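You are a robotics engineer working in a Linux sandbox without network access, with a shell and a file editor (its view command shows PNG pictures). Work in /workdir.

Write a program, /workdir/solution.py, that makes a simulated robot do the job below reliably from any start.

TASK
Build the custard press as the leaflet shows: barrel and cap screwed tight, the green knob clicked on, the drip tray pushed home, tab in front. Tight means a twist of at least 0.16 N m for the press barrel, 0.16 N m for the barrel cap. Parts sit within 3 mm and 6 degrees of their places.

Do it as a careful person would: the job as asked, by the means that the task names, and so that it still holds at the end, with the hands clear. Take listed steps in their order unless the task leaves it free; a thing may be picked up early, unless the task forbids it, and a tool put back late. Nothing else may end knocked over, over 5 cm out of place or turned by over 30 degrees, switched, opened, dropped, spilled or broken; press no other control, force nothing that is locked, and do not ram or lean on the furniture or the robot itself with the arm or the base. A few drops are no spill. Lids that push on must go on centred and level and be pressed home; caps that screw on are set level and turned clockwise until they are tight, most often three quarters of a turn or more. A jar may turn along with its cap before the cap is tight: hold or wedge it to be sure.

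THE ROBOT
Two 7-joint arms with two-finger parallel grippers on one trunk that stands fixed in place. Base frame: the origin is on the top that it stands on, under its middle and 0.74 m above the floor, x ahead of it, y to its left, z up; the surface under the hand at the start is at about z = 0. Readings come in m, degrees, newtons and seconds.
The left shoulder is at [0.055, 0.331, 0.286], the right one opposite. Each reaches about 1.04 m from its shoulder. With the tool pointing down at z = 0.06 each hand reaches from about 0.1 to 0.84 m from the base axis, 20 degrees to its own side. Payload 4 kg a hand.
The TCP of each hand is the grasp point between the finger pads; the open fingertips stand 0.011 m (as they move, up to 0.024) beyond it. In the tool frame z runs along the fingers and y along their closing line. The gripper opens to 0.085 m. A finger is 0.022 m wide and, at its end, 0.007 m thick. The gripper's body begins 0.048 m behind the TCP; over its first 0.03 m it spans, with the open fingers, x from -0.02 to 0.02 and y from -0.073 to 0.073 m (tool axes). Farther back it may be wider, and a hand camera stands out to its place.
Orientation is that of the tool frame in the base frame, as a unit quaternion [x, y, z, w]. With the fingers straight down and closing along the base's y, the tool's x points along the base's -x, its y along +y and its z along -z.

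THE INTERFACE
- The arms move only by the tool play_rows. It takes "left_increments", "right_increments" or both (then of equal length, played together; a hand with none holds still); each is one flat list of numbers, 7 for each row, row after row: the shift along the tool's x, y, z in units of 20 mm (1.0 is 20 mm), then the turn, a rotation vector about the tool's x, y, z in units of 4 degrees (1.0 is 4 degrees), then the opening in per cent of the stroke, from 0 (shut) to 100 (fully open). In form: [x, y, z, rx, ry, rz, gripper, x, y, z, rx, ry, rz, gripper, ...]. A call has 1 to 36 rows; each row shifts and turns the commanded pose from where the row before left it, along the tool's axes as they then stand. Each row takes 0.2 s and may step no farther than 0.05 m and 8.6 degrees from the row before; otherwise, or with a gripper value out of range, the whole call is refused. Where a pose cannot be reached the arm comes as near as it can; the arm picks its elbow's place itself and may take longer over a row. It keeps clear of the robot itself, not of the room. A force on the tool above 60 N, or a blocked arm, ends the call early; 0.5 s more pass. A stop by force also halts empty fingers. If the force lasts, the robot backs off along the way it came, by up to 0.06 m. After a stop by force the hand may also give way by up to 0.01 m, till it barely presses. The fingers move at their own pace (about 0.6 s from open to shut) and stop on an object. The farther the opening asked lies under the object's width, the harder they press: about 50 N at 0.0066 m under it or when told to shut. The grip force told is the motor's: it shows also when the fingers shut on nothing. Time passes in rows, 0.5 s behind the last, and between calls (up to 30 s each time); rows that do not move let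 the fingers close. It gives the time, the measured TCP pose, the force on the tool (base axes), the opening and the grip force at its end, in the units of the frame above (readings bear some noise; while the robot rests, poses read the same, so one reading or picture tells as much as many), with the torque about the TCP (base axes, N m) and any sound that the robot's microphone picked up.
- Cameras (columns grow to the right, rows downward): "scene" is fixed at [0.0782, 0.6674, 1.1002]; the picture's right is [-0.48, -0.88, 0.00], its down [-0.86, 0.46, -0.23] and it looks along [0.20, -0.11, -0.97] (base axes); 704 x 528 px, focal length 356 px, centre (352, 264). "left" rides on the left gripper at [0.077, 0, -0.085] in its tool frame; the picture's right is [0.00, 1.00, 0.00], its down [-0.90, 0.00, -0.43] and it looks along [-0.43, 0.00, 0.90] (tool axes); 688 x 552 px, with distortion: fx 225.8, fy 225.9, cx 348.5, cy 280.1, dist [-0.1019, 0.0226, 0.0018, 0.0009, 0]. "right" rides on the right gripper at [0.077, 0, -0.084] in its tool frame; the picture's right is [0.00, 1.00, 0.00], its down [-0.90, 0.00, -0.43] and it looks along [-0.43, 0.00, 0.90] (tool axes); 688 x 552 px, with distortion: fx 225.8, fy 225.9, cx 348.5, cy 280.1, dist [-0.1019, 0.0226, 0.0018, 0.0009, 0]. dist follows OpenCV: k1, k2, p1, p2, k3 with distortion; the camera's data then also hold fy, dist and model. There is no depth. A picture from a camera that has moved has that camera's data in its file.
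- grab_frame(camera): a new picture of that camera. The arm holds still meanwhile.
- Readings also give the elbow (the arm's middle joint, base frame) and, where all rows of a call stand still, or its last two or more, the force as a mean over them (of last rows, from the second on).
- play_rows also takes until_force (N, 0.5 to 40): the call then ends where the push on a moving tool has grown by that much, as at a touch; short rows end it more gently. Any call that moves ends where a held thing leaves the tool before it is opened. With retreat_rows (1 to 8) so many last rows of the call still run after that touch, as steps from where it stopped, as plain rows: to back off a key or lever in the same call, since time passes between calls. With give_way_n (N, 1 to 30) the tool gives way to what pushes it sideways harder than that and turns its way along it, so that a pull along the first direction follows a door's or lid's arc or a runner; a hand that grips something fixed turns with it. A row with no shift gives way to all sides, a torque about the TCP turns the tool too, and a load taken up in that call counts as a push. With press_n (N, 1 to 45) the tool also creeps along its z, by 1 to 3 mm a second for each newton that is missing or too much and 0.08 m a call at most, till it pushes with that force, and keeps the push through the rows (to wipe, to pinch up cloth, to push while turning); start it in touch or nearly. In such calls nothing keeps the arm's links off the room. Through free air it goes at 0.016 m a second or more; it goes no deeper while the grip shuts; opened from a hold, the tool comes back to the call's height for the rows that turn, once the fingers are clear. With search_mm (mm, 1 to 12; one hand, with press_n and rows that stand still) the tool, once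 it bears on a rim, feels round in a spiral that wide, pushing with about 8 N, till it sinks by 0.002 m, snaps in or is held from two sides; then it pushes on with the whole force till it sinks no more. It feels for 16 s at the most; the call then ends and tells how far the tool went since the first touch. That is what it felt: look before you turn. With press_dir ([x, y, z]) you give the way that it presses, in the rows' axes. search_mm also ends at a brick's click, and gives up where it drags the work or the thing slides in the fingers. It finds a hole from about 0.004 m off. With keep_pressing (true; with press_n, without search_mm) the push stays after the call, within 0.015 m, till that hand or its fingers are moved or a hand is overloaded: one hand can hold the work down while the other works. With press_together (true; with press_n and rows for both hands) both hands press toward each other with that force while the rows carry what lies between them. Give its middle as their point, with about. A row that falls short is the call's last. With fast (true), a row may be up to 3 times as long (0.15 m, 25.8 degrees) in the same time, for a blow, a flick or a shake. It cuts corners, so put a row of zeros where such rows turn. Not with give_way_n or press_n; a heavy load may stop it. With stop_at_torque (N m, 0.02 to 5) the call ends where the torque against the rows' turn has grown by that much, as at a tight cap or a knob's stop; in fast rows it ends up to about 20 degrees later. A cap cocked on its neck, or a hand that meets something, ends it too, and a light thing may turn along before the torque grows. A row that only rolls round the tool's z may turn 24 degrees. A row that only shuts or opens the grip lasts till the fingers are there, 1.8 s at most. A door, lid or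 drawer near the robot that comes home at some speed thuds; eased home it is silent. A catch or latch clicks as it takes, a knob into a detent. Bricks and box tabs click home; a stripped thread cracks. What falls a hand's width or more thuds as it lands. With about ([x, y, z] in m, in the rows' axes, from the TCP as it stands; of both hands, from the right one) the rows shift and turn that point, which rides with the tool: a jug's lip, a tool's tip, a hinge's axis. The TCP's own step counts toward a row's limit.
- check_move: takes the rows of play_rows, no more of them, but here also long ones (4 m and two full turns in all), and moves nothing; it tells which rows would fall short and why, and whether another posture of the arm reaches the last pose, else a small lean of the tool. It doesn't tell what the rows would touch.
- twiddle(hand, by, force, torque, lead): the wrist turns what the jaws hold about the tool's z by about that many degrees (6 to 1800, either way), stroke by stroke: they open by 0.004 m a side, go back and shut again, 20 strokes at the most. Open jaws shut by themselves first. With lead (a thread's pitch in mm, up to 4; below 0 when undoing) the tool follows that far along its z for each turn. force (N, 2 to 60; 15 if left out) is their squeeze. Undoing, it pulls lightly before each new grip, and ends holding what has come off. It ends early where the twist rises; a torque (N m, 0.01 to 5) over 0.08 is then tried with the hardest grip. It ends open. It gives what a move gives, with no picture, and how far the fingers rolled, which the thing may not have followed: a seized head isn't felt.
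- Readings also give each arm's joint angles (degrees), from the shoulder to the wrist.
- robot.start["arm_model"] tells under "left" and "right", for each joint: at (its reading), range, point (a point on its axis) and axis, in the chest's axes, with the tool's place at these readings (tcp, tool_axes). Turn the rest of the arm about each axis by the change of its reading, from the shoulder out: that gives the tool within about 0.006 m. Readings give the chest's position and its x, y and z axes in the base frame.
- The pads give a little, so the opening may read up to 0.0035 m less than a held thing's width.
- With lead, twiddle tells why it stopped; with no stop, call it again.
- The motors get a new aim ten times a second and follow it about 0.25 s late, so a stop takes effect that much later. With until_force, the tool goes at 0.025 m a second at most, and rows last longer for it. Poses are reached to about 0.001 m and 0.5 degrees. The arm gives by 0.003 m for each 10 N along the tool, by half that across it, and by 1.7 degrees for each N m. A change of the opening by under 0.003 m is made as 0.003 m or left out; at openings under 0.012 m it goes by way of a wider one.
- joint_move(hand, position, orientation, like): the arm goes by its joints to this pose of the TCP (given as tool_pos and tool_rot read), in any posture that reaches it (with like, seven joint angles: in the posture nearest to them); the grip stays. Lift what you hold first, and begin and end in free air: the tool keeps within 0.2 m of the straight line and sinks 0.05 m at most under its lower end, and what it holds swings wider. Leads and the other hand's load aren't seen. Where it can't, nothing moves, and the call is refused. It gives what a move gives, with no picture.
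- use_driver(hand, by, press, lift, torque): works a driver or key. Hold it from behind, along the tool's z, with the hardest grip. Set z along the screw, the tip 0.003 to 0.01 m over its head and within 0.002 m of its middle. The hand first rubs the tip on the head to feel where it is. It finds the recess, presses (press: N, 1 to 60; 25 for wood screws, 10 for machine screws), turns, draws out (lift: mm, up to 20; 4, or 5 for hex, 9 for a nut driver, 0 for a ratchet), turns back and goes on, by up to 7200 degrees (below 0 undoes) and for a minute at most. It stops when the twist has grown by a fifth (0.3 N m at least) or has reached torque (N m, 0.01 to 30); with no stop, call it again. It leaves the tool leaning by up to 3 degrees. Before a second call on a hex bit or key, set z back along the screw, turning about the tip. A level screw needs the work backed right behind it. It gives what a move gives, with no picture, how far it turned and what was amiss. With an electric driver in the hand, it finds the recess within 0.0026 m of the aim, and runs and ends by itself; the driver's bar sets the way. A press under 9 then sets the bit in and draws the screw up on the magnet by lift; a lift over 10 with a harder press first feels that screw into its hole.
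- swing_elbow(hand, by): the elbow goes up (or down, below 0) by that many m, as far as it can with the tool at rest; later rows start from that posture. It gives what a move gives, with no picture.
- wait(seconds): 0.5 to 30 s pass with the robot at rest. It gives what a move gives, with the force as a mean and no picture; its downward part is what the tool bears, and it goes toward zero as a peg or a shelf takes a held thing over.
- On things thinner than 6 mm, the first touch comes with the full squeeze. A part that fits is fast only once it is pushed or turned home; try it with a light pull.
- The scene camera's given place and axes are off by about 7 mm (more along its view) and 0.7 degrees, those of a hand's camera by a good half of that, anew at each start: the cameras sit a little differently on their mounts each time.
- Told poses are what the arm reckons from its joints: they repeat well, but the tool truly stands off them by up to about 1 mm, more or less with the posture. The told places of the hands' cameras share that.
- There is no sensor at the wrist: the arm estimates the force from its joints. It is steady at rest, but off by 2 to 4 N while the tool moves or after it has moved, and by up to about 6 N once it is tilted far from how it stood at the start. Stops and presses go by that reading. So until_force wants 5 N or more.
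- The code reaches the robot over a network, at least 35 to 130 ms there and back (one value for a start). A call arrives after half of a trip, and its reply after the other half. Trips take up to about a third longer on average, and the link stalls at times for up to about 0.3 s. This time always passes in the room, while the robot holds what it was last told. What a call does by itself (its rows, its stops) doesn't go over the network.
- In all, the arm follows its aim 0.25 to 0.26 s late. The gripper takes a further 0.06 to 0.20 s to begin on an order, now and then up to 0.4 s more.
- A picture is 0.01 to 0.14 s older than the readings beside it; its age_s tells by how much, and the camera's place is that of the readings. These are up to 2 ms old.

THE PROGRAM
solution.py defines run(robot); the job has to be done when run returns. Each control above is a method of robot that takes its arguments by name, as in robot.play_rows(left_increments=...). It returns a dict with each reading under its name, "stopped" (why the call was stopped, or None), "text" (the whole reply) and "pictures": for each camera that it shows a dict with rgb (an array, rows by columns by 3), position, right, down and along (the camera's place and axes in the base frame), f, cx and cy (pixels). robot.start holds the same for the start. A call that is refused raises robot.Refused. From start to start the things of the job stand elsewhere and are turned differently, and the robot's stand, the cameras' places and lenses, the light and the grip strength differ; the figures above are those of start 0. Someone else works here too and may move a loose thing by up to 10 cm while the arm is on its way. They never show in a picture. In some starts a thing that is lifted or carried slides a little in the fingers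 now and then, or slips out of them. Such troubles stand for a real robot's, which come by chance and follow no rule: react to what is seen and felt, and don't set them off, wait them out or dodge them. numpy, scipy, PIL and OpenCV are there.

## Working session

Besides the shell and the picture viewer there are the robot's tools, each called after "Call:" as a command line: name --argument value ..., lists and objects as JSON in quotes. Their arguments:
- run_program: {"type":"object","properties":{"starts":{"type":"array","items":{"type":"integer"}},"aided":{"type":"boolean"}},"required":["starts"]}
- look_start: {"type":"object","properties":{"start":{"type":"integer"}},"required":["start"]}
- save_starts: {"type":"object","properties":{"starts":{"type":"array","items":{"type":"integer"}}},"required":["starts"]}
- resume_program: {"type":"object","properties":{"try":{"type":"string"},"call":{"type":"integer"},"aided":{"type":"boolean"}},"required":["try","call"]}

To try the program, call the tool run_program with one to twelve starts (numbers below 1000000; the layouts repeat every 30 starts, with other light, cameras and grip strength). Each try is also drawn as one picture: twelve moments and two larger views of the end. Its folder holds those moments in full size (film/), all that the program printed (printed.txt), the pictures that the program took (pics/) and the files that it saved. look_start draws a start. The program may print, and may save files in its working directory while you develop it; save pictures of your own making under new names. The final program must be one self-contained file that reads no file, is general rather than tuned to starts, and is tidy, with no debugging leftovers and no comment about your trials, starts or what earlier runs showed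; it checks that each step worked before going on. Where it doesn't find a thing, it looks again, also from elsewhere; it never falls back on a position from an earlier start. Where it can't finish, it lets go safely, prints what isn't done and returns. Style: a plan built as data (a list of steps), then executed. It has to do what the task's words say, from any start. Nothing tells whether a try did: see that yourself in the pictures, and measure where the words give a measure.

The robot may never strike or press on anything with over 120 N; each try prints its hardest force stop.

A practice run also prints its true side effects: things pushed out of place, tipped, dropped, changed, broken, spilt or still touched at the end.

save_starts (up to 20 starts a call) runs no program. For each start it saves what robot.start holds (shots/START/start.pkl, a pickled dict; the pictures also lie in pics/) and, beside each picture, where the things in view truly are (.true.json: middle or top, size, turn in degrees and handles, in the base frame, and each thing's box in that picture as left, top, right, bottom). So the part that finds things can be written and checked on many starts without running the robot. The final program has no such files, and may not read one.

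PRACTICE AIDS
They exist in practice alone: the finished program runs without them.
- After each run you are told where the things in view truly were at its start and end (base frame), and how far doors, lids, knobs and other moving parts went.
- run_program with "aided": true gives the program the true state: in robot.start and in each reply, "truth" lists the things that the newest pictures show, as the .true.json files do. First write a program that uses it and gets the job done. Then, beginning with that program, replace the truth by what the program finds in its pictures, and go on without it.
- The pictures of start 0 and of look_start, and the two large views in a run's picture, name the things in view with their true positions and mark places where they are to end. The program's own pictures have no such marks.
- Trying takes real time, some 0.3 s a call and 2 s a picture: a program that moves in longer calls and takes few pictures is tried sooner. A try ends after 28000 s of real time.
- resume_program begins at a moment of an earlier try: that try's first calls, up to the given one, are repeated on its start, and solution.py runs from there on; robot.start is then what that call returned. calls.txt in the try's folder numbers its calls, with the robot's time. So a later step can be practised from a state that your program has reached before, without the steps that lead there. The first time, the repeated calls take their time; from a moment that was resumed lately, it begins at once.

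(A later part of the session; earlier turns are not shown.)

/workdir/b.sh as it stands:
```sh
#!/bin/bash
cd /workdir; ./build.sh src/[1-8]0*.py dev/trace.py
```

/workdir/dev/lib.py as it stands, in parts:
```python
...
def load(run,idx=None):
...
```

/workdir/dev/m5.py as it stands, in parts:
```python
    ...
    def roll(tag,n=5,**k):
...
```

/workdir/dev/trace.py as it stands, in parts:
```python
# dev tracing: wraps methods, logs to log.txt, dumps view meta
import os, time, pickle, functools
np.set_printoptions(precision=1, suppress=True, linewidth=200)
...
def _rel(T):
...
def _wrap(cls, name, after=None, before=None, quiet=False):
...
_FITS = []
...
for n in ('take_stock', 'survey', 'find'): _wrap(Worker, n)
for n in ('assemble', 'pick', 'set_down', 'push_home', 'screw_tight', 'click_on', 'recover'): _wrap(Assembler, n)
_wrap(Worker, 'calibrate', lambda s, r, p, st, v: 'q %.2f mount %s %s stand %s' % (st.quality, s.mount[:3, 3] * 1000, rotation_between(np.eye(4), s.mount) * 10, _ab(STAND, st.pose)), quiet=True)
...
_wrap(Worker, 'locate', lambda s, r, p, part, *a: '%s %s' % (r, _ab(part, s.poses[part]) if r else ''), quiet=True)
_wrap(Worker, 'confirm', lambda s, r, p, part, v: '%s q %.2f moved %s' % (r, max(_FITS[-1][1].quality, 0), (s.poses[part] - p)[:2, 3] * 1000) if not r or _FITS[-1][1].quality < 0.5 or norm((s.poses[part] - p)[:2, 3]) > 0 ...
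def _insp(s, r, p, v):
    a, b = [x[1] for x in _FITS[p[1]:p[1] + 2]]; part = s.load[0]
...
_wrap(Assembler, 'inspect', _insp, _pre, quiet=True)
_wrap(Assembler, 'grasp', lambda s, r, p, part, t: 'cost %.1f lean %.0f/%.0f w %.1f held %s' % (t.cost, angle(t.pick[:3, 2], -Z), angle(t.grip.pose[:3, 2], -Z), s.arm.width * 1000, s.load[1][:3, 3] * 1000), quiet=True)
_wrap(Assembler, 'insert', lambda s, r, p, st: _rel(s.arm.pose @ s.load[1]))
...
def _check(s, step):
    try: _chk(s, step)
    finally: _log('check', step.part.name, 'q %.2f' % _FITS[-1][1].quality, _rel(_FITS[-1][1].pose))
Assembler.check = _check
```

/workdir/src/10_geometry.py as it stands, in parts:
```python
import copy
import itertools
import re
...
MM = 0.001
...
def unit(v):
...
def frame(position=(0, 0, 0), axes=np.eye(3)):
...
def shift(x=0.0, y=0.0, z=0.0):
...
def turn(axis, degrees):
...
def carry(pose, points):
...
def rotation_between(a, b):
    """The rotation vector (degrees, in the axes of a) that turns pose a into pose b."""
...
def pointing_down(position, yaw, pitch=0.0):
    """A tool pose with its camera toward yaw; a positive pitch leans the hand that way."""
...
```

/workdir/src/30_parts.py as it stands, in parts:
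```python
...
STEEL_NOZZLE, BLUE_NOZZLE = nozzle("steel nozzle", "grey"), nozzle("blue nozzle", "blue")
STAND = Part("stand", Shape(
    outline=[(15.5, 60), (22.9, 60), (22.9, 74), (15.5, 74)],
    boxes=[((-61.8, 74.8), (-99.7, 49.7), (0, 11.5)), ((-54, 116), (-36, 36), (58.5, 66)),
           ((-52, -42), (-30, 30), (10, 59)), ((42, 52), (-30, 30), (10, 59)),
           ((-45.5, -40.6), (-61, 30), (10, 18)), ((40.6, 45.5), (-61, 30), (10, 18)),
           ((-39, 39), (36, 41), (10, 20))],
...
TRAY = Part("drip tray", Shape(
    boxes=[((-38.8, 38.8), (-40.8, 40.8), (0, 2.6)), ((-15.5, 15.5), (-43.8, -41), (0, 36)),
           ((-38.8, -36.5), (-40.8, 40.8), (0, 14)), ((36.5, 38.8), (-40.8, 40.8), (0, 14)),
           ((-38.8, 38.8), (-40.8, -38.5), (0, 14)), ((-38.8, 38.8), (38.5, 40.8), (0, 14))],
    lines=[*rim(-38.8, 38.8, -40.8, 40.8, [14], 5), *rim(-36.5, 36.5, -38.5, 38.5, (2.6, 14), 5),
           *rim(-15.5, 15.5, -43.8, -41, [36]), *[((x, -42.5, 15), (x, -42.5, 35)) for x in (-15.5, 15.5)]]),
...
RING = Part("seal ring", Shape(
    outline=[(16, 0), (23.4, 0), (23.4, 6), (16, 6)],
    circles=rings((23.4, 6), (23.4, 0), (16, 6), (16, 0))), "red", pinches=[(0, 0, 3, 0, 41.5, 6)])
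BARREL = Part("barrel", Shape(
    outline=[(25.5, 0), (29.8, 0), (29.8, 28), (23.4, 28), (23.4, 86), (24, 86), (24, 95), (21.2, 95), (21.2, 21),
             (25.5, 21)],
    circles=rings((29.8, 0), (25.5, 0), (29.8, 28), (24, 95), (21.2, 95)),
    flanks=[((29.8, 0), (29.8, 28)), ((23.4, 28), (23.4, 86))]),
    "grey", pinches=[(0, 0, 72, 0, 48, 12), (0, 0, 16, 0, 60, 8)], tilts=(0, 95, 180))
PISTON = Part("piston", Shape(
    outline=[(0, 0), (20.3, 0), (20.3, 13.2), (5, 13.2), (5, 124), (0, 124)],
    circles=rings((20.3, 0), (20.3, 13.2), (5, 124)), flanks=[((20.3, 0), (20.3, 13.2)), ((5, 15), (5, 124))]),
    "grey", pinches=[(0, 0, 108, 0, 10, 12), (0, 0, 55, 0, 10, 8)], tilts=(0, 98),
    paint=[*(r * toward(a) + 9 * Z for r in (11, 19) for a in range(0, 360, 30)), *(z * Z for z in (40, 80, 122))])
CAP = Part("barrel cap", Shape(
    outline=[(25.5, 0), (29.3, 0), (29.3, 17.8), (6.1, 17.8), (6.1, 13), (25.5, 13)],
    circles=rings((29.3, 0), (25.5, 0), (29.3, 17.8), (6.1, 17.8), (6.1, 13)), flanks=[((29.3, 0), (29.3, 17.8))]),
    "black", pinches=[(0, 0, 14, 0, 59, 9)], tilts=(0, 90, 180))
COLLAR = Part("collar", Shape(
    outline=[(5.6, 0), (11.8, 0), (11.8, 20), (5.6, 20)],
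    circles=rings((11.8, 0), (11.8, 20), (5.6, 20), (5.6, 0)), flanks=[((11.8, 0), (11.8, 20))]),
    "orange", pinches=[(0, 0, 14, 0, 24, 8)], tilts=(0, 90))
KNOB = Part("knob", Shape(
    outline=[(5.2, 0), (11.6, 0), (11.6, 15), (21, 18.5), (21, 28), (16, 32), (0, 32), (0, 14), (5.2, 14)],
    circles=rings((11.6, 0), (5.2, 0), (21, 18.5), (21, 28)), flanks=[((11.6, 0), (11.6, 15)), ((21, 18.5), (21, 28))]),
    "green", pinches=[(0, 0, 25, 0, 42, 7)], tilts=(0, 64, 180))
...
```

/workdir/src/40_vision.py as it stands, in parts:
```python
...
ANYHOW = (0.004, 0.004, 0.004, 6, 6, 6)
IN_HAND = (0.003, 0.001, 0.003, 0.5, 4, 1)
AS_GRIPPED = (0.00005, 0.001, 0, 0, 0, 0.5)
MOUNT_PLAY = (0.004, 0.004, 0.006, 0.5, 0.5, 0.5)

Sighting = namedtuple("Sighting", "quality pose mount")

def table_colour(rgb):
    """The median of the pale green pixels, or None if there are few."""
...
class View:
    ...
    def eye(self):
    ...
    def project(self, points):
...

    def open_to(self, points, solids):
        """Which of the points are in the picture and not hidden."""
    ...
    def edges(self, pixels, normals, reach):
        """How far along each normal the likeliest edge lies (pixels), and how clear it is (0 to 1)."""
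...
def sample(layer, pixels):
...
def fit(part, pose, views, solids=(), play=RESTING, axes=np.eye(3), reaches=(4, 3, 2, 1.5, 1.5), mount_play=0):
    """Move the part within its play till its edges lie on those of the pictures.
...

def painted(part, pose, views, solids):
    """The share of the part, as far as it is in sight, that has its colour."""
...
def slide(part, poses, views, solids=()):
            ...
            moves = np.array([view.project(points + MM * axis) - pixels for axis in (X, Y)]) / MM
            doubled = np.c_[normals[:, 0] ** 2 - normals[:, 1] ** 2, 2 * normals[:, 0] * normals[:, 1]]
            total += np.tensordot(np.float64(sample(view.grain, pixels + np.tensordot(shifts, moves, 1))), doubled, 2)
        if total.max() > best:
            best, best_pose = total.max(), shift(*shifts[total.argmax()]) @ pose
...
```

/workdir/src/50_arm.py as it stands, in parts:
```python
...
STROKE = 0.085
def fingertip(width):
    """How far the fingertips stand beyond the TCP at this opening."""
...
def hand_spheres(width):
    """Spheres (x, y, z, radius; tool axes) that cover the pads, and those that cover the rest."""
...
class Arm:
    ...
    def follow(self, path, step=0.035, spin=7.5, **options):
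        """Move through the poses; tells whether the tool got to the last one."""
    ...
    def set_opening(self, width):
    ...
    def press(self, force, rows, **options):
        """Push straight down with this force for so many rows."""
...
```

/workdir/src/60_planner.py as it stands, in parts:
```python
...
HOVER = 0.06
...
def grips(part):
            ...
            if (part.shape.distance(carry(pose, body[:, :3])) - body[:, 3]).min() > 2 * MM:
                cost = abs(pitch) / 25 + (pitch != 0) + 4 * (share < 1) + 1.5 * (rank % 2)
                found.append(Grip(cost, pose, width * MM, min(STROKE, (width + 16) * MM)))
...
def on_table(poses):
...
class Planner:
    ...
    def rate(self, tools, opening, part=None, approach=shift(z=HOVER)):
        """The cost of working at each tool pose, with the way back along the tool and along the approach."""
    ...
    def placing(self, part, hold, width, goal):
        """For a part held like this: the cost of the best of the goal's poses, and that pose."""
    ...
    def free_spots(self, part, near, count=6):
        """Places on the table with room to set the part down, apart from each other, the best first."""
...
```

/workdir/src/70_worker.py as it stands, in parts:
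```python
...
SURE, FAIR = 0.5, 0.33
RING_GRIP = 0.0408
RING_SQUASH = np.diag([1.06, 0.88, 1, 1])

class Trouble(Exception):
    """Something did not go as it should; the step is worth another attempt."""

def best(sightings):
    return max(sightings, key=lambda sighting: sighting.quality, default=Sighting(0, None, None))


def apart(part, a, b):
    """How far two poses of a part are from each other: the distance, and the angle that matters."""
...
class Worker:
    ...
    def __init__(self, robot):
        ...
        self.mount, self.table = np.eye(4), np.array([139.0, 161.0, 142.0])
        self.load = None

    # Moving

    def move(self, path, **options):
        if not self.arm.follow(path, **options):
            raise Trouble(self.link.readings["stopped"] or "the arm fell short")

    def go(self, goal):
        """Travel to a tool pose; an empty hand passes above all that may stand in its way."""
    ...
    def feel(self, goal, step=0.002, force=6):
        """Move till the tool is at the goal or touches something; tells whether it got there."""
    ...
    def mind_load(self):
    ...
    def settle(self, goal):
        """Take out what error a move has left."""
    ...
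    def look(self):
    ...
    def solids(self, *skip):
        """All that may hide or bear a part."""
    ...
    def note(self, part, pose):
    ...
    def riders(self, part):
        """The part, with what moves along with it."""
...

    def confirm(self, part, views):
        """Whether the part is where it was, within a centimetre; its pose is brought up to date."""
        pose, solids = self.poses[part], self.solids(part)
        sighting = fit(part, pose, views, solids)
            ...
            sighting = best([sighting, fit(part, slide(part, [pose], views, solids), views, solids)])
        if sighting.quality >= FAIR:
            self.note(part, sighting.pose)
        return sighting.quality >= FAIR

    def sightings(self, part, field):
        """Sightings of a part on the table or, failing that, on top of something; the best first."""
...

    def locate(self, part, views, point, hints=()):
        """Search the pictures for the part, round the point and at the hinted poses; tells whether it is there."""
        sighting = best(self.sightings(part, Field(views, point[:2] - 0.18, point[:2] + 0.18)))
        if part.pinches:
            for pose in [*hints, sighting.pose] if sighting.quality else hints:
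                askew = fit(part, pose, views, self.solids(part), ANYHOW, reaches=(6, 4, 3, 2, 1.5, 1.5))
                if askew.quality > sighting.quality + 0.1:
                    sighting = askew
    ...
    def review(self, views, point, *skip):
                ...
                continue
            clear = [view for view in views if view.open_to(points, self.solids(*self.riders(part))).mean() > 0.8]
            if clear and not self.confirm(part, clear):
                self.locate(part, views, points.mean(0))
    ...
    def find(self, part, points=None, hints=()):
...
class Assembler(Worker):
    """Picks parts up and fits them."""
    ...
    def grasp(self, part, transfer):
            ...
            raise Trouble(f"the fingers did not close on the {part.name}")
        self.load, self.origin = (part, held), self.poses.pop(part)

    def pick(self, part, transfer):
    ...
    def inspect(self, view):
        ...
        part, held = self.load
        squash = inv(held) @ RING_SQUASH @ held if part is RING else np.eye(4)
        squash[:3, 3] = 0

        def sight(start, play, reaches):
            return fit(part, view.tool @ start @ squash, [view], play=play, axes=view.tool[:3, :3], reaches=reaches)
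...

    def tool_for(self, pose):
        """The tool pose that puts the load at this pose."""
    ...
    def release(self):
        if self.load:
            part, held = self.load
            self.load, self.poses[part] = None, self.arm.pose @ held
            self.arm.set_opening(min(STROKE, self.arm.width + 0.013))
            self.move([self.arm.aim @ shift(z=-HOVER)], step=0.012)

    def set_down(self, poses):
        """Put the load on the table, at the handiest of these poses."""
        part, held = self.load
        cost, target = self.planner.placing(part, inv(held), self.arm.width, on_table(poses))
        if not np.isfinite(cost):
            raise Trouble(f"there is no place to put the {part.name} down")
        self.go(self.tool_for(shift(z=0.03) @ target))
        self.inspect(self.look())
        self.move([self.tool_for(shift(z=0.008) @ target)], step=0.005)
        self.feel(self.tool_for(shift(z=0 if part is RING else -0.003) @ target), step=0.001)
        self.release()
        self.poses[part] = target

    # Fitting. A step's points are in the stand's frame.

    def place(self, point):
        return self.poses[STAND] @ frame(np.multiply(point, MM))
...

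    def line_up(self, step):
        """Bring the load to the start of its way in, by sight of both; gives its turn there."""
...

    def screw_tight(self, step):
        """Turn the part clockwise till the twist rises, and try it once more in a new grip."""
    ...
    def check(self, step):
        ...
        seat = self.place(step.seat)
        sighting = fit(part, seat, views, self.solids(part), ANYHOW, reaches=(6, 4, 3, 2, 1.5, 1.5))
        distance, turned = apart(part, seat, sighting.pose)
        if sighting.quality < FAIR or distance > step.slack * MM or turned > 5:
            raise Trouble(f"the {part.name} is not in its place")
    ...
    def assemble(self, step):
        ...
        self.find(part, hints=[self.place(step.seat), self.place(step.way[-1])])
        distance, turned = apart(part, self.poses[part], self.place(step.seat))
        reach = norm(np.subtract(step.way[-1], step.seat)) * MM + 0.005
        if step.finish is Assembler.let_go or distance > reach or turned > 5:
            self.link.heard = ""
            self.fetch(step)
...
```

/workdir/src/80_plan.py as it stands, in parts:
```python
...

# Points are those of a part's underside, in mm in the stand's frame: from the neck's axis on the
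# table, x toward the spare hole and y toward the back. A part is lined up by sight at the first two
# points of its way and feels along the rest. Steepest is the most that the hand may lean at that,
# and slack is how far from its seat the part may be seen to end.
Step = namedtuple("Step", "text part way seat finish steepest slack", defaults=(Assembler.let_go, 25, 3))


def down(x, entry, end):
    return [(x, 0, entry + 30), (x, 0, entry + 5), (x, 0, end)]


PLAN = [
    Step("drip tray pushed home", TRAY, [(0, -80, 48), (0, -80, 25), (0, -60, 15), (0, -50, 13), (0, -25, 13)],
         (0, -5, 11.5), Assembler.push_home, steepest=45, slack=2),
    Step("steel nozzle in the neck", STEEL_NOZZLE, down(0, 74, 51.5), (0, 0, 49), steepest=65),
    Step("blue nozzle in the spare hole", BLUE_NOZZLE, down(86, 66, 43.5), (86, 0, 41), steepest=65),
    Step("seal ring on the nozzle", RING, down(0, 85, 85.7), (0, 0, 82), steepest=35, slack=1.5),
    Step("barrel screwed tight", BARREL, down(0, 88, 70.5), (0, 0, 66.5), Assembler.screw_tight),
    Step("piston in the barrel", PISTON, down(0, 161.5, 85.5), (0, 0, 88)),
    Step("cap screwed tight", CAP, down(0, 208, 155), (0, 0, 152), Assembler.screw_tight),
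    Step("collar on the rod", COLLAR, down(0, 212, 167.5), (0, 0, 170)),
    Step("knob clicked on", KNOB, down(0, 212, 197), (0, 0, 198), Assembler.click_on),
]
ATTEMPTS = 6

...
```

View /workdir/v/a.png

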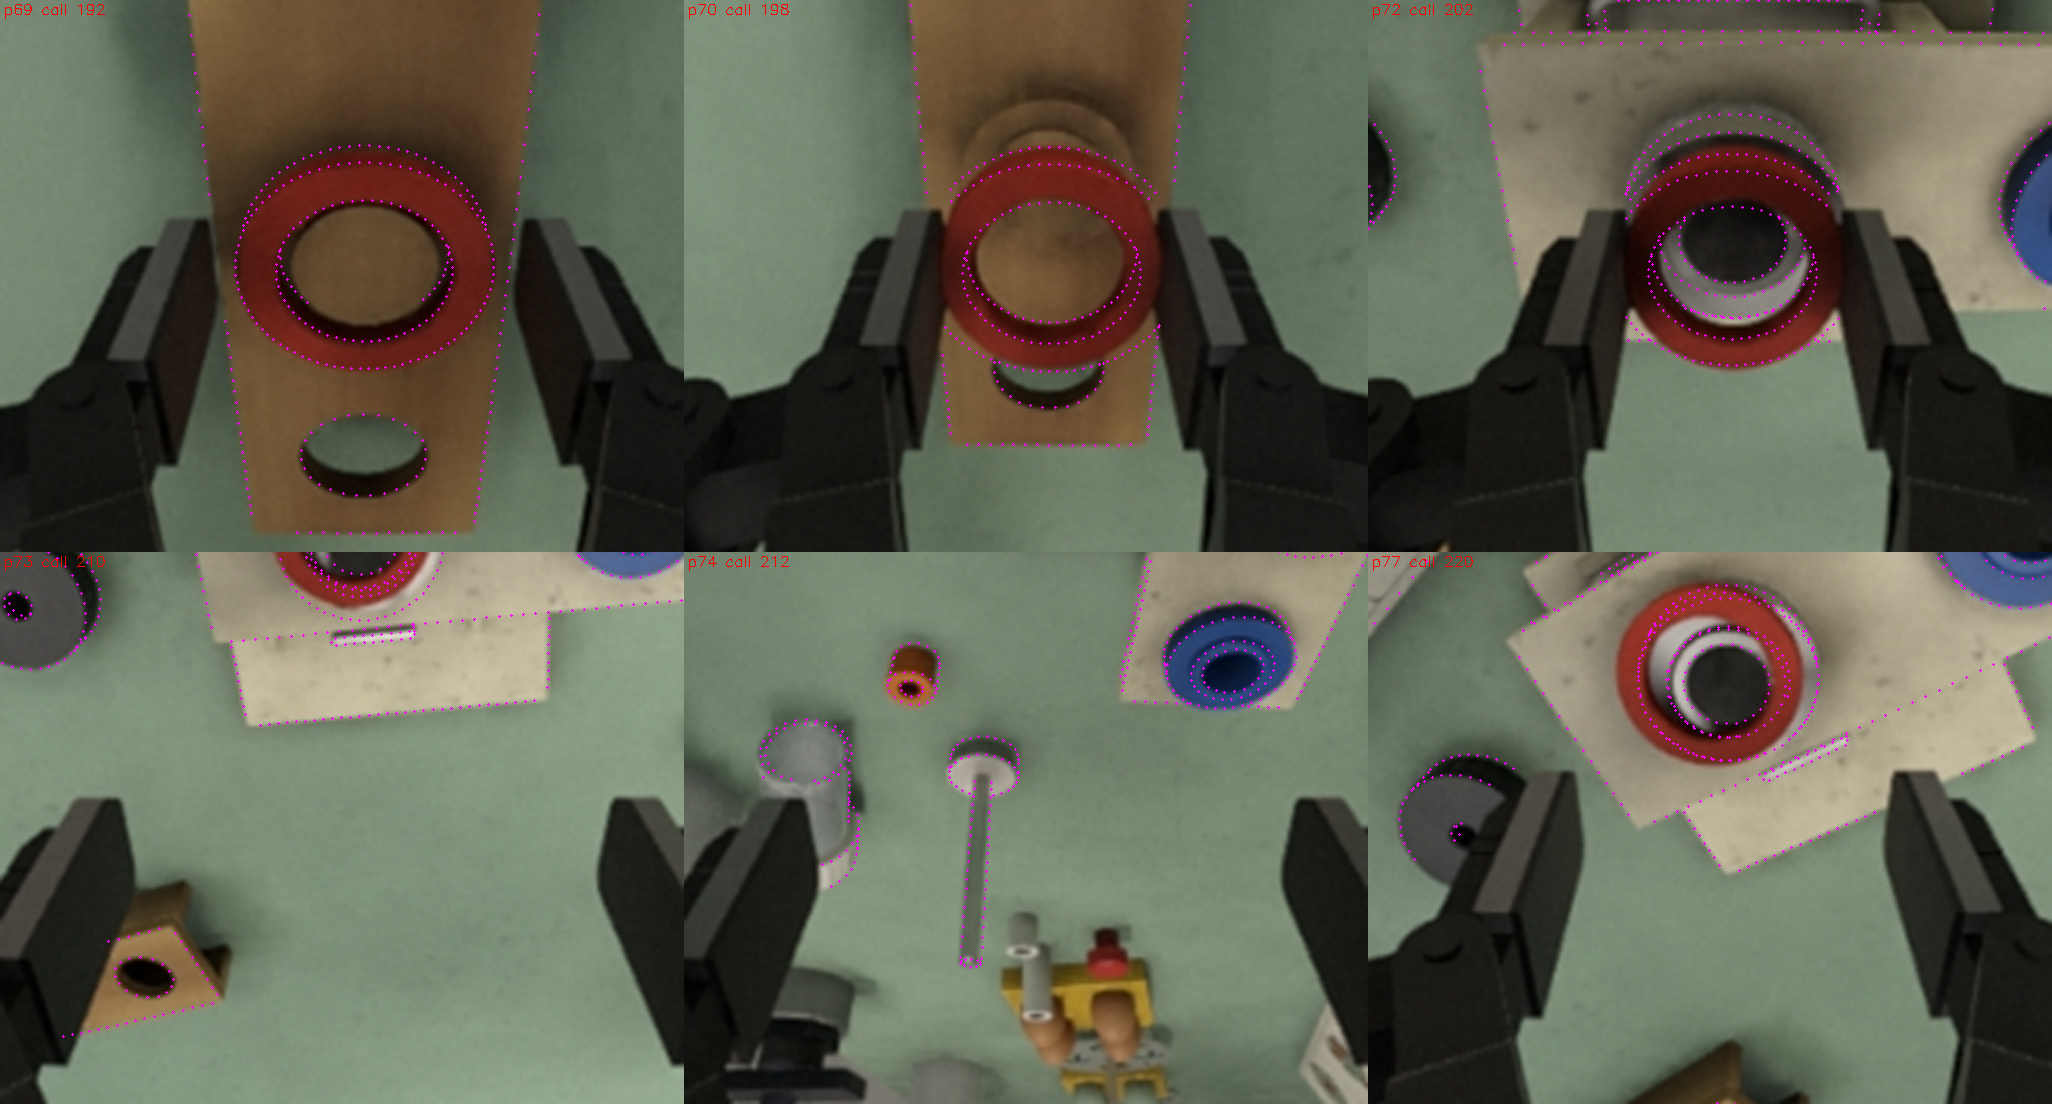

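```bash
cd /workdir && python - <<'P'
def sub(p,*pairs):
    s=open(p).read()
    for a,b in zip(pairs[::2],pairs[1::2]):
        assert s.count(a)==1,(p,a,s.count(a)); s=s.replace(a,b)
    open(p,'w').write(s)
def cut(p,a,b,new):
    s=open(p).read(); i=s.index(a); j=s.index(b,i); open(p,'w').write(s[:i]+new+s[j:])
open('dev/ed.py','w').write('''def sub(p,*pairs):
    p='/workdir/'+p; s=open(p).read()
    for a,b in zip(pairs[::2],pairs[1::2]):
        assert s.count(a)==1,(p,a,s.count(a)); s=s.replace(a,b)
    open(p,'w').write(s)
def cut(p,a,b,new):
    p='/workdir/'+p; s=open(p).read(); assert s.count(a)==1,(a,s.count(a)); i=s.index(a); j=s.index(b,i) if b else len(s); open(p,'w').write(s[:i]+new+s[j:])
V,A,PL,W,PN,PT,TR='src/40_vision.py','src/50_arm.py','src/60_planner.py','src/70_worker.py','src/80_plan.py','src/30_parts.py','dev/trace.py'
''')
exec(open('dev/ed.py').read())
sub(V,"""IN_HAND = (0.003, 0.001, 0.003, 0.5, 4, 1)
AS_GRIPPED = (0.00005, 0.001, 0, 0, 0, 0.5)
""","""LEVEL = (0.004, 0.004, 0.004, 0, 0, 6)
GRIPPED = (0, 0.001, 0, 0, 0, 0.5)
CREEPING = (0.0002, 0.0005, 0.0002, 0, 0.2, 0.1)
SLIDING = (0.003, 0.0005, 0.003, 0.2, 4, 0.2)
""",
'''def painted(part''','''class Tracing:
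    """The edges of a shape just as one picture shows them. It stands in for the shape in later fits."""

    def __init__(self, shape, pose, view, squash):
        points, pixels, normals = view.marks(shape, pose @ squash, spacing=2)
        offsets, clear = view.edges(pixels, normals, 2.5)
        across, along = (ways @ view.pose[:3, :2].T for ways in (normals, normals[:, ::-1] * [1, -1]))
        points = points + across * (offsets * carry(inv(view.pose), points)[:, 2] / view.focal[0])[:, None]
        self.points, self.tangents = carry(inv(pose), points[clear > 0.4]), along[clear > 0.4] @ pose[:3, :3]
        self.middle, self.radius = shape.middle, shape.radius

    def marks(self, eye, spacing):
        return self.points, self.tangents

    def hides(self, points, eye):
        return np.zeros(len(points), bool)


def follow_in_hand(part, held, view):
    """A sighting of a held part, which was last at this pose in the tool's frame and may have slid since."""
    def sight(start, play, reaches):
        return fit(part, view.tool @ start, [view], play=play, axes=view.tool[:3, :3], reaches=reaches)

    stayed = sight(held, CREEPING, (2.5, 1.5, 1.5))
    if stayed.quality > 0.7:
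        return stayed
    points, tangents = (carry(held, part.shape.points + k * part.shape.tangents)[::2] for k in (0, 0.1 * MM))
    shifts = MM * np.array([(x, 0, z) for x in np.arange(-14, 14.1, 0.7) for z in np.arange(-6, 18, 0.7)])
    starts = []
    for pitch in np.arange(-30, 31, 2.0):
        swivel = shift(z=0.012) @ turn(Y, pitch) @ shift(z=-0.012)
        here, ahead = (view.project(carry(view.tool @ swivel, p)) for p in (points, tangents))
        pixels = view.project(carry(view.tool, carry(swivel, points) + shifts[:, None]))
        scores = view.agreement(pixels, unit(ahead - here)[:, ::-1] * [1, -1])
        starts.append((scores.max(), frame(shifts[scores.argmax()]) @ swivel @ held))
    slid = best(sight(start, SLIDING, (3, 2, 1.5, 1.5)) for _, start in sorted(starts, key=lambda s: -s[0])[:4])
    return slid if slid.quality > stayed.quality + 0.1 else stayed


def painted(part''',
'''            doubled = np.c_[normals[:, 0] ** 2 - normals[:, 1] ** 2, 2 * normals[:, 0] * normals[:, 1]]
            total += np.tensordot(np.float64(sample(view.grain, pixels + np.tensordot(shifts, moves, 1))), doubled, 2)
''','''            total += view.agreement(pixels + np.tensordot(shifts, moves, 1), normals)
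''',
'''    def open_to(self''','''    def agreement(self, pixels, normals):
        """For each set of pixels, how well edges with these normals run through them."""
        doubled = np.c_[normals[:, 0] ** 2 - normals[:, 1] ** 2, 2 * normals[:, 0] * normals[:, 1]]
        return np.tensordot(np.float64(sample(self.grain, pixels)), doubled, 2)

    def open_to(self''',
'''def table_colour(rgb):''','''def best(sightings):
    return max(sightings, key=lambda sighting: sighting.quality, default=Sighting(0, None, None))


def table_colour(rgb):''')
sub(W,'''def best(sightings):
    return max(sightings, key=lambda sighting: sighting.quality, default=Sighting(0, None, None))


''','',
"RING_SQUASH = np.diag([1.06, 0.88, 1, 1])","RING_SQUASH = np.diag([1, 0.86, 1, 1])",
"        self.load = None\n\n    # Moving","        self.load = self.traced = self.origin = None\n\n    # Moving",
'''        if not self.arm.follow(path, **options):
            raise Trouble(self.link.readings["stopped"] or "the arm fell short")
''','''        there = self.arm.follow(path, **options)
        if not there and not self.link.readings["stopped"] and norm((self.arm.aim - path[-1])[:3, 3]) < 0.015:
            there = self.arm.follow(path[-1:], step=0.005)
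        if not there:
            raise Trouble(self.link.readings["stopped"] or "the arm fell short")
''',
'''    def confirm(self, part, views):
        """Whether the part is where it was, within a centimetre; its pose is brought up to date."""
''','''    def in_sight(self, part, view):
        """The share of the part that the view should show."""
        return view.open_to(carry(self.poses[part], part.paint), self.solids(*self.riders(part))).mean()

    def confirm(self, part, views, deadband=0.0):
        """Whether the part is where it was, within a centimetre; its pose is brought up to date."""
''',
'''        if sighting.quality >= FAIR:
            self.note(part, sighting.pose)
        return sighting.quality >= FAIR

    def sightings(''','''        if sighting.quality >= FAIR and apart(part, pose, sighting.pose)[0] >= deadband:
            self.note(part, sighting.pose)
        return sighting.quality >= FAIR

    def sightings(''',
'''            clear = [view for view in views if view.open_to(points, self.solids(*self.riders(part))).mean() > 0.8]
            if clear and not self.confirm(part, clear):''','''            clear = [view for view in views if self.in_sight(part, view) > 0.8]
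            if clear and not self.confirm(part, clear, deadband=0.004):''',
'''        self.load, self.origin = (part, held), self.poses.pop(part)
''','''        view, squash = self.look(), inv(held) @ RING_SQUASH @ held if part is RING else np.eye(4)
        squash[:3, 3] = 0
        pose = fit(part, view.tool @ held @ squash, [view], play=GRIPPED, axes=view.tool[:3, :3]).pose @ inv(squash)
        self.traced = copy.copy(part)
        self.traced.shape = Tracing(part.shape, pose, view, squash)
        self.load, self.origin = (part, inv(view.tool) @ pose), self.poses.pop(part)
''')
cut(W,'''        squash = inv(held) @ RING_SQUASH @ held if part is RING else np.eye(4)
        squash[:3, 3] = 0

        def sight''','    def tool_for','''        sighting = follow_in_hand(self.traced, held, view)
        if sighting.quality < 0.25:
            raise Trouble(f"the {part.name} is not as it was in the fingers")
        self.load = part, inv(view.tool) @ sighting.pose

    def holding(self):
        """Whether the load is still between the fingers."""
        part, held = self.load
        if part is RING:
            return painted(RING, self.arm.pose @ held, [self.look()], []) > 0.4
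        return self.arm.width > 0.002

''')
cut(W,'    def set_down(self','    # Fitting.','''    def set_down(self, poses):
        """Put the load on the table, at the handiest of these poses."""
        part, held = self.load
        cost, target = self.planner.placing(part, inv(held), self.arm.width, on_table(poses))
        if not np.isfinite(cost):
            raise Trouble(f"there is no place to put the {part.name} down")
        self.go(self.tool_for(shift(z=0.03) @ target))
        with contextlib.suppress(Trouble):
            self.inspect(self.look())
        self.move([self.tool_for(shift(z=0.02) @ target)], step=0.005)
        if self.feel(self.tool_for(shift(z=0.004) @ target)):
            self.feel(self.tool_for(shift(z=0 if part is RING else -0.003) @ target), step=0.001)
        self.release()
        self.poses[part] = target

''')
cut(W,'    def line_up(self','    def screw_tight','''    def aligned(self, point, spin, within):
        """Look whether the load is where it should be at this point over the stand, both as they now are."""
        view = self.look()
        self.inspect(view)
        if self.in_sight(STAND, view) > 0.15 and not self.confirm(STAND, [view]):
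            self.move([shift(z=0.03) @ self.arm.aim], step=0.01)
            self.find(STAND)
            return False
        distance, turned = apart(self.load[0], view.tool @ self.load[1], self.place(point) @ spin)
        return distance < within and turned < 4

    def line_up(self, step):
        """Bring the load along its way till just before the end; gives its turn about its own axis."""
        for _ in range(4):
            part, held = self.load
            cost, target = self.planner.placing(part, inv(held), self.arm.width, self.goal(step))
            if not np.isfinite(cost):
                raise Trouble(f"the {part.name} cannot be fitted in this grip")
            spin = inv(self.place(step.way[-1])) @ target
            self.go(self.tool_for(self.place(step.way[0]) @ spin))
            if self.aligned(step.way[0], spin, 0.012):
                self.move([self.tool_for(self.place(point) @ spin) for point in step.way[:-1]], step=0.008)
                if self.aligned(step.way[-2], spin, 0.005):
                    self.settle(self.tool_for(self.place(step.way[-2]) @ spin))
                    return spin
                if norm((self.arm.pose @ self.load[1] - self.place(step.way[-2]))[:3, 3]) < 0.02:
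                    self.back_out(step, spin)
        raise Trouble(f"the {step.part.name} does not come to lie in line")

    def back_out(self, step, spin):
        self.move([self.tool_for(self.place(point) @ spin) for point in step.way[-2::-1]], step=0.008)

    def insert(self, step):
        """Lower the load into its place. A rigid round part that bears on a rim feels round for the hole."""
        spin = self.line_up(step)
        end = self.place(step.way[-1])
        self.feel(self.tool_for(end @ spin))
        for attempt in range(3):
            left = (self.arm.pose @ self.load[1])[2, 3] - end[2, 3]
            if left < (0.004 if step.part is TRAY else 0.006):
                return
            if attempt == 2 or step.part in (TRAY, RING):
                break
            self.arm.press(8, 5, search_mm=4)
            self.mind_load()
            left = (self.arm.pose @ self.load[1])[2, 3] - end[2, 3]
            if left > 0.006:
                self.feel(shift(z=-left) @ self.arm.aim)
        self.move([shift(z=max(0, step.way[-2][2] - step.way[-1][2]) * MM - left) @ self.arm.aim], step=0.005)
        self.back_out(step, spin)
        raise Trouble(f"the {step.part.name} does not go in")

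    def let_go(self, step):
        self.release()

    def centre_ring(self, step):
        """Pinch the ring and the nozzle's flange together from two sides, so that it drops round the boss."""
        self.release()
        tools = np.array([self.place(step.seat) @ pointing_down((0, 0, fingertip(0.047) - 0.006), yaw)
                          for yaw in range(0, 360, 15)])
        costs = np.minimum(self.planner.rate(tools, 0.07, RING), 100)
        first = np.argmin(costs + np.roll(costs, -6))
        for i in (first, (first + 6) % len(tools)):
            if costs[i] < 100:
                self.arm.opening = 0.07
                self.go(shift(z=0.03) @ tools[i])
                if self.feel(tools[i], step=0.004, force=9):
                    self.settle(tools[i])
                    self.arm.set_opening(0.0455)
                    self.arm.set_opening(0.06)
                self.move([shift(z=0.03) @ tools[i]], step=0.012)

    def push_home(self, step):
        """Push the tray back by its tab with the shut fingers."""
        self.release()
        pads, forward = hand_spheres(0.0)[0], self.poses[STAND][:3, 1]
        tab = self.place(step.seat) @ shift(0, -0.0438, 0.02)
        pushes = []
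        for yaw, lean in itertools.product((90, 270, 0, 180), (0, 15, 30, 45)):
            tool = tab @ turn(X, lean) @ pointing_down((0, 0, 0), yaw) @ shift(z=-fingertip(0))
            centres = carry(tool, pads[:, :3]) - tab[:3, 3]
            pushes.append(frame(-forward * (centres @ forward + pads[:, 3])[centres[:, 2] < 0.018].max()) @ tool)
        back = frame(forward * ((self.poses[TRAY] - self.place(step.seat))[:3, 3] @ forward - 0.012))
        costs = self.planner.rate(back @ np.array(pushes), 0.0, TRAY) + self.planner.rate(np.array(pushes), 0.0, TRAY)
        costs += 4 * (np.arange(len(pushes)) >= 8) + 0.8 * (np.arange(len(pushes)) % 4)
        if not np.isfinite(costs.min()):
            raise Trouble("there is no room to push the tray")
        push = inv(self.poses[STAND]) @ pushes[costs.argmin()]
        self.arm.opening = 0.0
        self.go(shift(z=0.05) @ back @ self.poses[STAND] @ push)
        view = self.look()
        if self.in_sight(STAND, view) > 0.15 and not self.confirm(STAND, [view]):
            raise Trouble("the stand is not where it was")
        push = self.poses[STAND] @ push
        if self.feel(back @ push, step=0.005, force=9) and self.feel(frame(-0.005 * forward) @ push, step=0.004):
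            self.feel(frame(0.001 * forward) @ push, step=0.001)
        clear = frame(-0.015 * forward) @ self.arm.aim
        self.move([clear, shift(z=HOVER) @ clear], step=0.01)

''')
cut(W,'''        sighting = fit(part, seat, views, self.solids(part), ANYHOW''','''        distance, turned = apart(part, seat, sighting.pose)''','''        sighting = self.unless_askew(part, fit(part, seat, views, self.solids(part), LEVEL), [seat], views)
''')
cut(W,'''        if part.pinches:
            for pose in [*hints, s''','''        if sighting.quality >= FAIR:
            self.note(part, sighting.pose)
        return sighting.quality >= FAIR

    def review''','''        if part.pinches:
            sighting = best([sighting] + [fit(part, pose, views, self.solids(part), LEVEL) for pose in hints])
            sighting = self.unless_askew(part, sighting, [*hints, sighting.pose] if sighting.quality else hints, views)
''')
sub(W,'''    def locate(self, part''','''    def unless_askew(self, part, sighting, poses, views):
        """The sighting, unless the part fits clearly better when it may tilt from one of these poses."""
        askew = best(fit(part, pose, views, self.solids(part), ANYHOW, reaches=(6, 4, 3, 2, 1.5, 1.5)) for pose in poses)
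        return askew if askew.quality > sighting.quality + 0.1 else sighting

    def locate(self, part''',
'''        distance, turned = apart(part, self.poses[part], self.place(step.seat))
        reach = norm(np.subtract(step.way[-1], step.seat)) * MM + 0.005
        if step.finish is Assembler.let_go or distance > reach or turned > 5:
''','''        distance, turned = min(apart(part, self.poses[part], self.place(point))
                               for point in np.linspace(step.way[-1], step.seat, 20))
        if distance > step.catch[0] * MM or turned > step.catch[1]:
''',
'''distance > step.slack * MM or turned > 5''','''distance > 2.5 * MM or turned > 5''')
cut(W,'''        if self.load:
            part = self.load[0]
            try:''','''        self.arm.set_opening(min(STROKE, self.arm.width + 0.013))
        self.arm.follow([self.arm.aim @ shift(z=-HOVER)], step=0.012)''','''        if self.load:
            part = self.load[0]
            with contextlib.suppress(Trouble):
                self.arm.follow([shift(z=0.03) @ self.arm.aim], step=0.005)
                if self.holding():
                    spots = [frame(spot) for spot in self.planner.free_spots(part, self.arm.aim[:3, 3])]
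                    return self.set_down([self.origin] + spots * (part is not RING))
            self.load, self.lost[part] = None, self.arm.pose[:3, 3] * [1, 1, 0]
            self.poses.pop(part, None)
''')
sub('src/10_geometry.py','import copy\n','import contextlib\nimport copy\n')
cut(PN,'# Points are those','ATTEMPTS =','''# Points are those of a part's underside, in mm in the stand's frame: from the neck's axis on the
# table, x toward the spare hole and y toward the back. A part is carried along its way by sight and
# feels down the last stretch; finish then brings it to its seat. Steepest is the most that the hand
# may lean at that. A part found within catch (mm, degrees) of its place only needs finishing.
Step = namedtuple("Step", "text part way seat finish steepest catch", defaults=(Assembler.let_go, 25, (2.5, 5)))


def down(x, entry, end):
    return [(x, 0, entry + 30), (x, 0, entry + 5), (x, 0, end)]


PLAN = [
    Step("drip tray pushed home", TRAY, [(0, -94, 50), (0, -90, 27), (0, -62, 25), (0, -62, 11.5)], (0, -5, 11.5),
         Assembler.push_home, steepest=45, catch=(4, 4)),
    Step("steel nozzle in the neck", STEEL_NOZZLE, down(0, 74, 51), (0, 0, 49), steepest=65),
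    Step("blue nozzle in the spare hole", BLUE_NOZZLE, down(86, 66, 43), (86, 0, 41), steepest=65),
    Step("seal ring on the nozzle", RING, down(0, 85, 85.7), (0, 0, 82), Assembler.centre_ring, 35, catch=(10, 25)),
    Step("barrel screwed tight", BARREL, down(0, 88, 70.5), (0, 0, 66.5), Assembler.screw_tight, catch=(5, 5)),
    Step("piston in the barrel", PISTON, down(0, 161.5, 85.5), (0, 0, 88)),
    Step("cap screwed tight", CAP, down(0, 208, 155), (0, 0, 152), Assembler.screw_tight, catch=(5, 5)),
    Step("collar on the rod", COLLAR, down(0, 212, 167.5), (0, 0, 170)),
    Step("knob clicked on", KNOB, down(0, 212, 197), (0, 0, 198), Assembler.click_on, catch=(5, 5)),
]
''')
sub(PL,"+ 1.5 * (rank % 2)","+ (0, 1.5, 1, 1.5)[rank]")
# trace
cut(TR,"def _insp(","_wrap(Assembler, 'grasp'",'''_TN = {'stand':'press stand','piston':'press piston','collar':'portion collar','barrel':'press barrel','knob':'palm knob'}
def _true(part):
    t = _S['w'].link.readings.get('truth') or []
    t = t.get('things', []) if isinstance(t, dict) else t
    return next((x for x in t if x['name'] == _TN.get(part.name, part.name)), None)
def _insp(s, r, p, v):
    part = s.load[0]; T = s.load[1]; t = _true(part)
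    d = '%s p%.1f' % ((carry(T, part.shape.middle) - carry(p, part.shape.middle)) * 1000, rotation_between(np.eye(4), T @ inv(p))[1])
    err = '' if not t else 'ERR %s tilt %s' % ((carry(T, part.shape.middle) - carry(inv(v.tool), t['centre'])) * 1000, t['tilt'])
    return 'q %s took %s at %s %s' % (' '.join('%.2f' % x[1].quality for x in _FITS[:2]), d, _rel(v.tool @ T), err)
def _pre(s, v): _FITS.clear(); return s.load[1]
_wrap(Assembler, 'inspect', _insp, _pre, quiet=True)
''')
sub(TR,"lambda s, r, p, part, v: '%s q %.2f moved","lambda s, r, p, part, v, **k: '%s q %.2f moved","lambda s, part, v: s.poses[part]","lambda s, part, v, **k: s.poses[part]",
"'q %.2f' % _FITS[-1][1].quality, _rel(_FITS[-1][1].pose))","*['q %.2f %s' % (x.quality, _rel(x.pose)) for _, x in _FITS[-2:]], 'MB', resource.getrusage(0).ru_maxrss // 1024)","import os, time","import resource, os, time",
"'push_home', ","'push_home', 'centre_ring', ")
P
./b.sh && python -c "import runpy,os; os.chdir('/tmp'); runpy.run_path('/workdir/solution.py')" && echo ok; free -m
```

```text
ok
               total        used        free      shared  buff/cache   available
Mem:            3984         370        3536          13         301        3614
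Swap:              0           0           0
```

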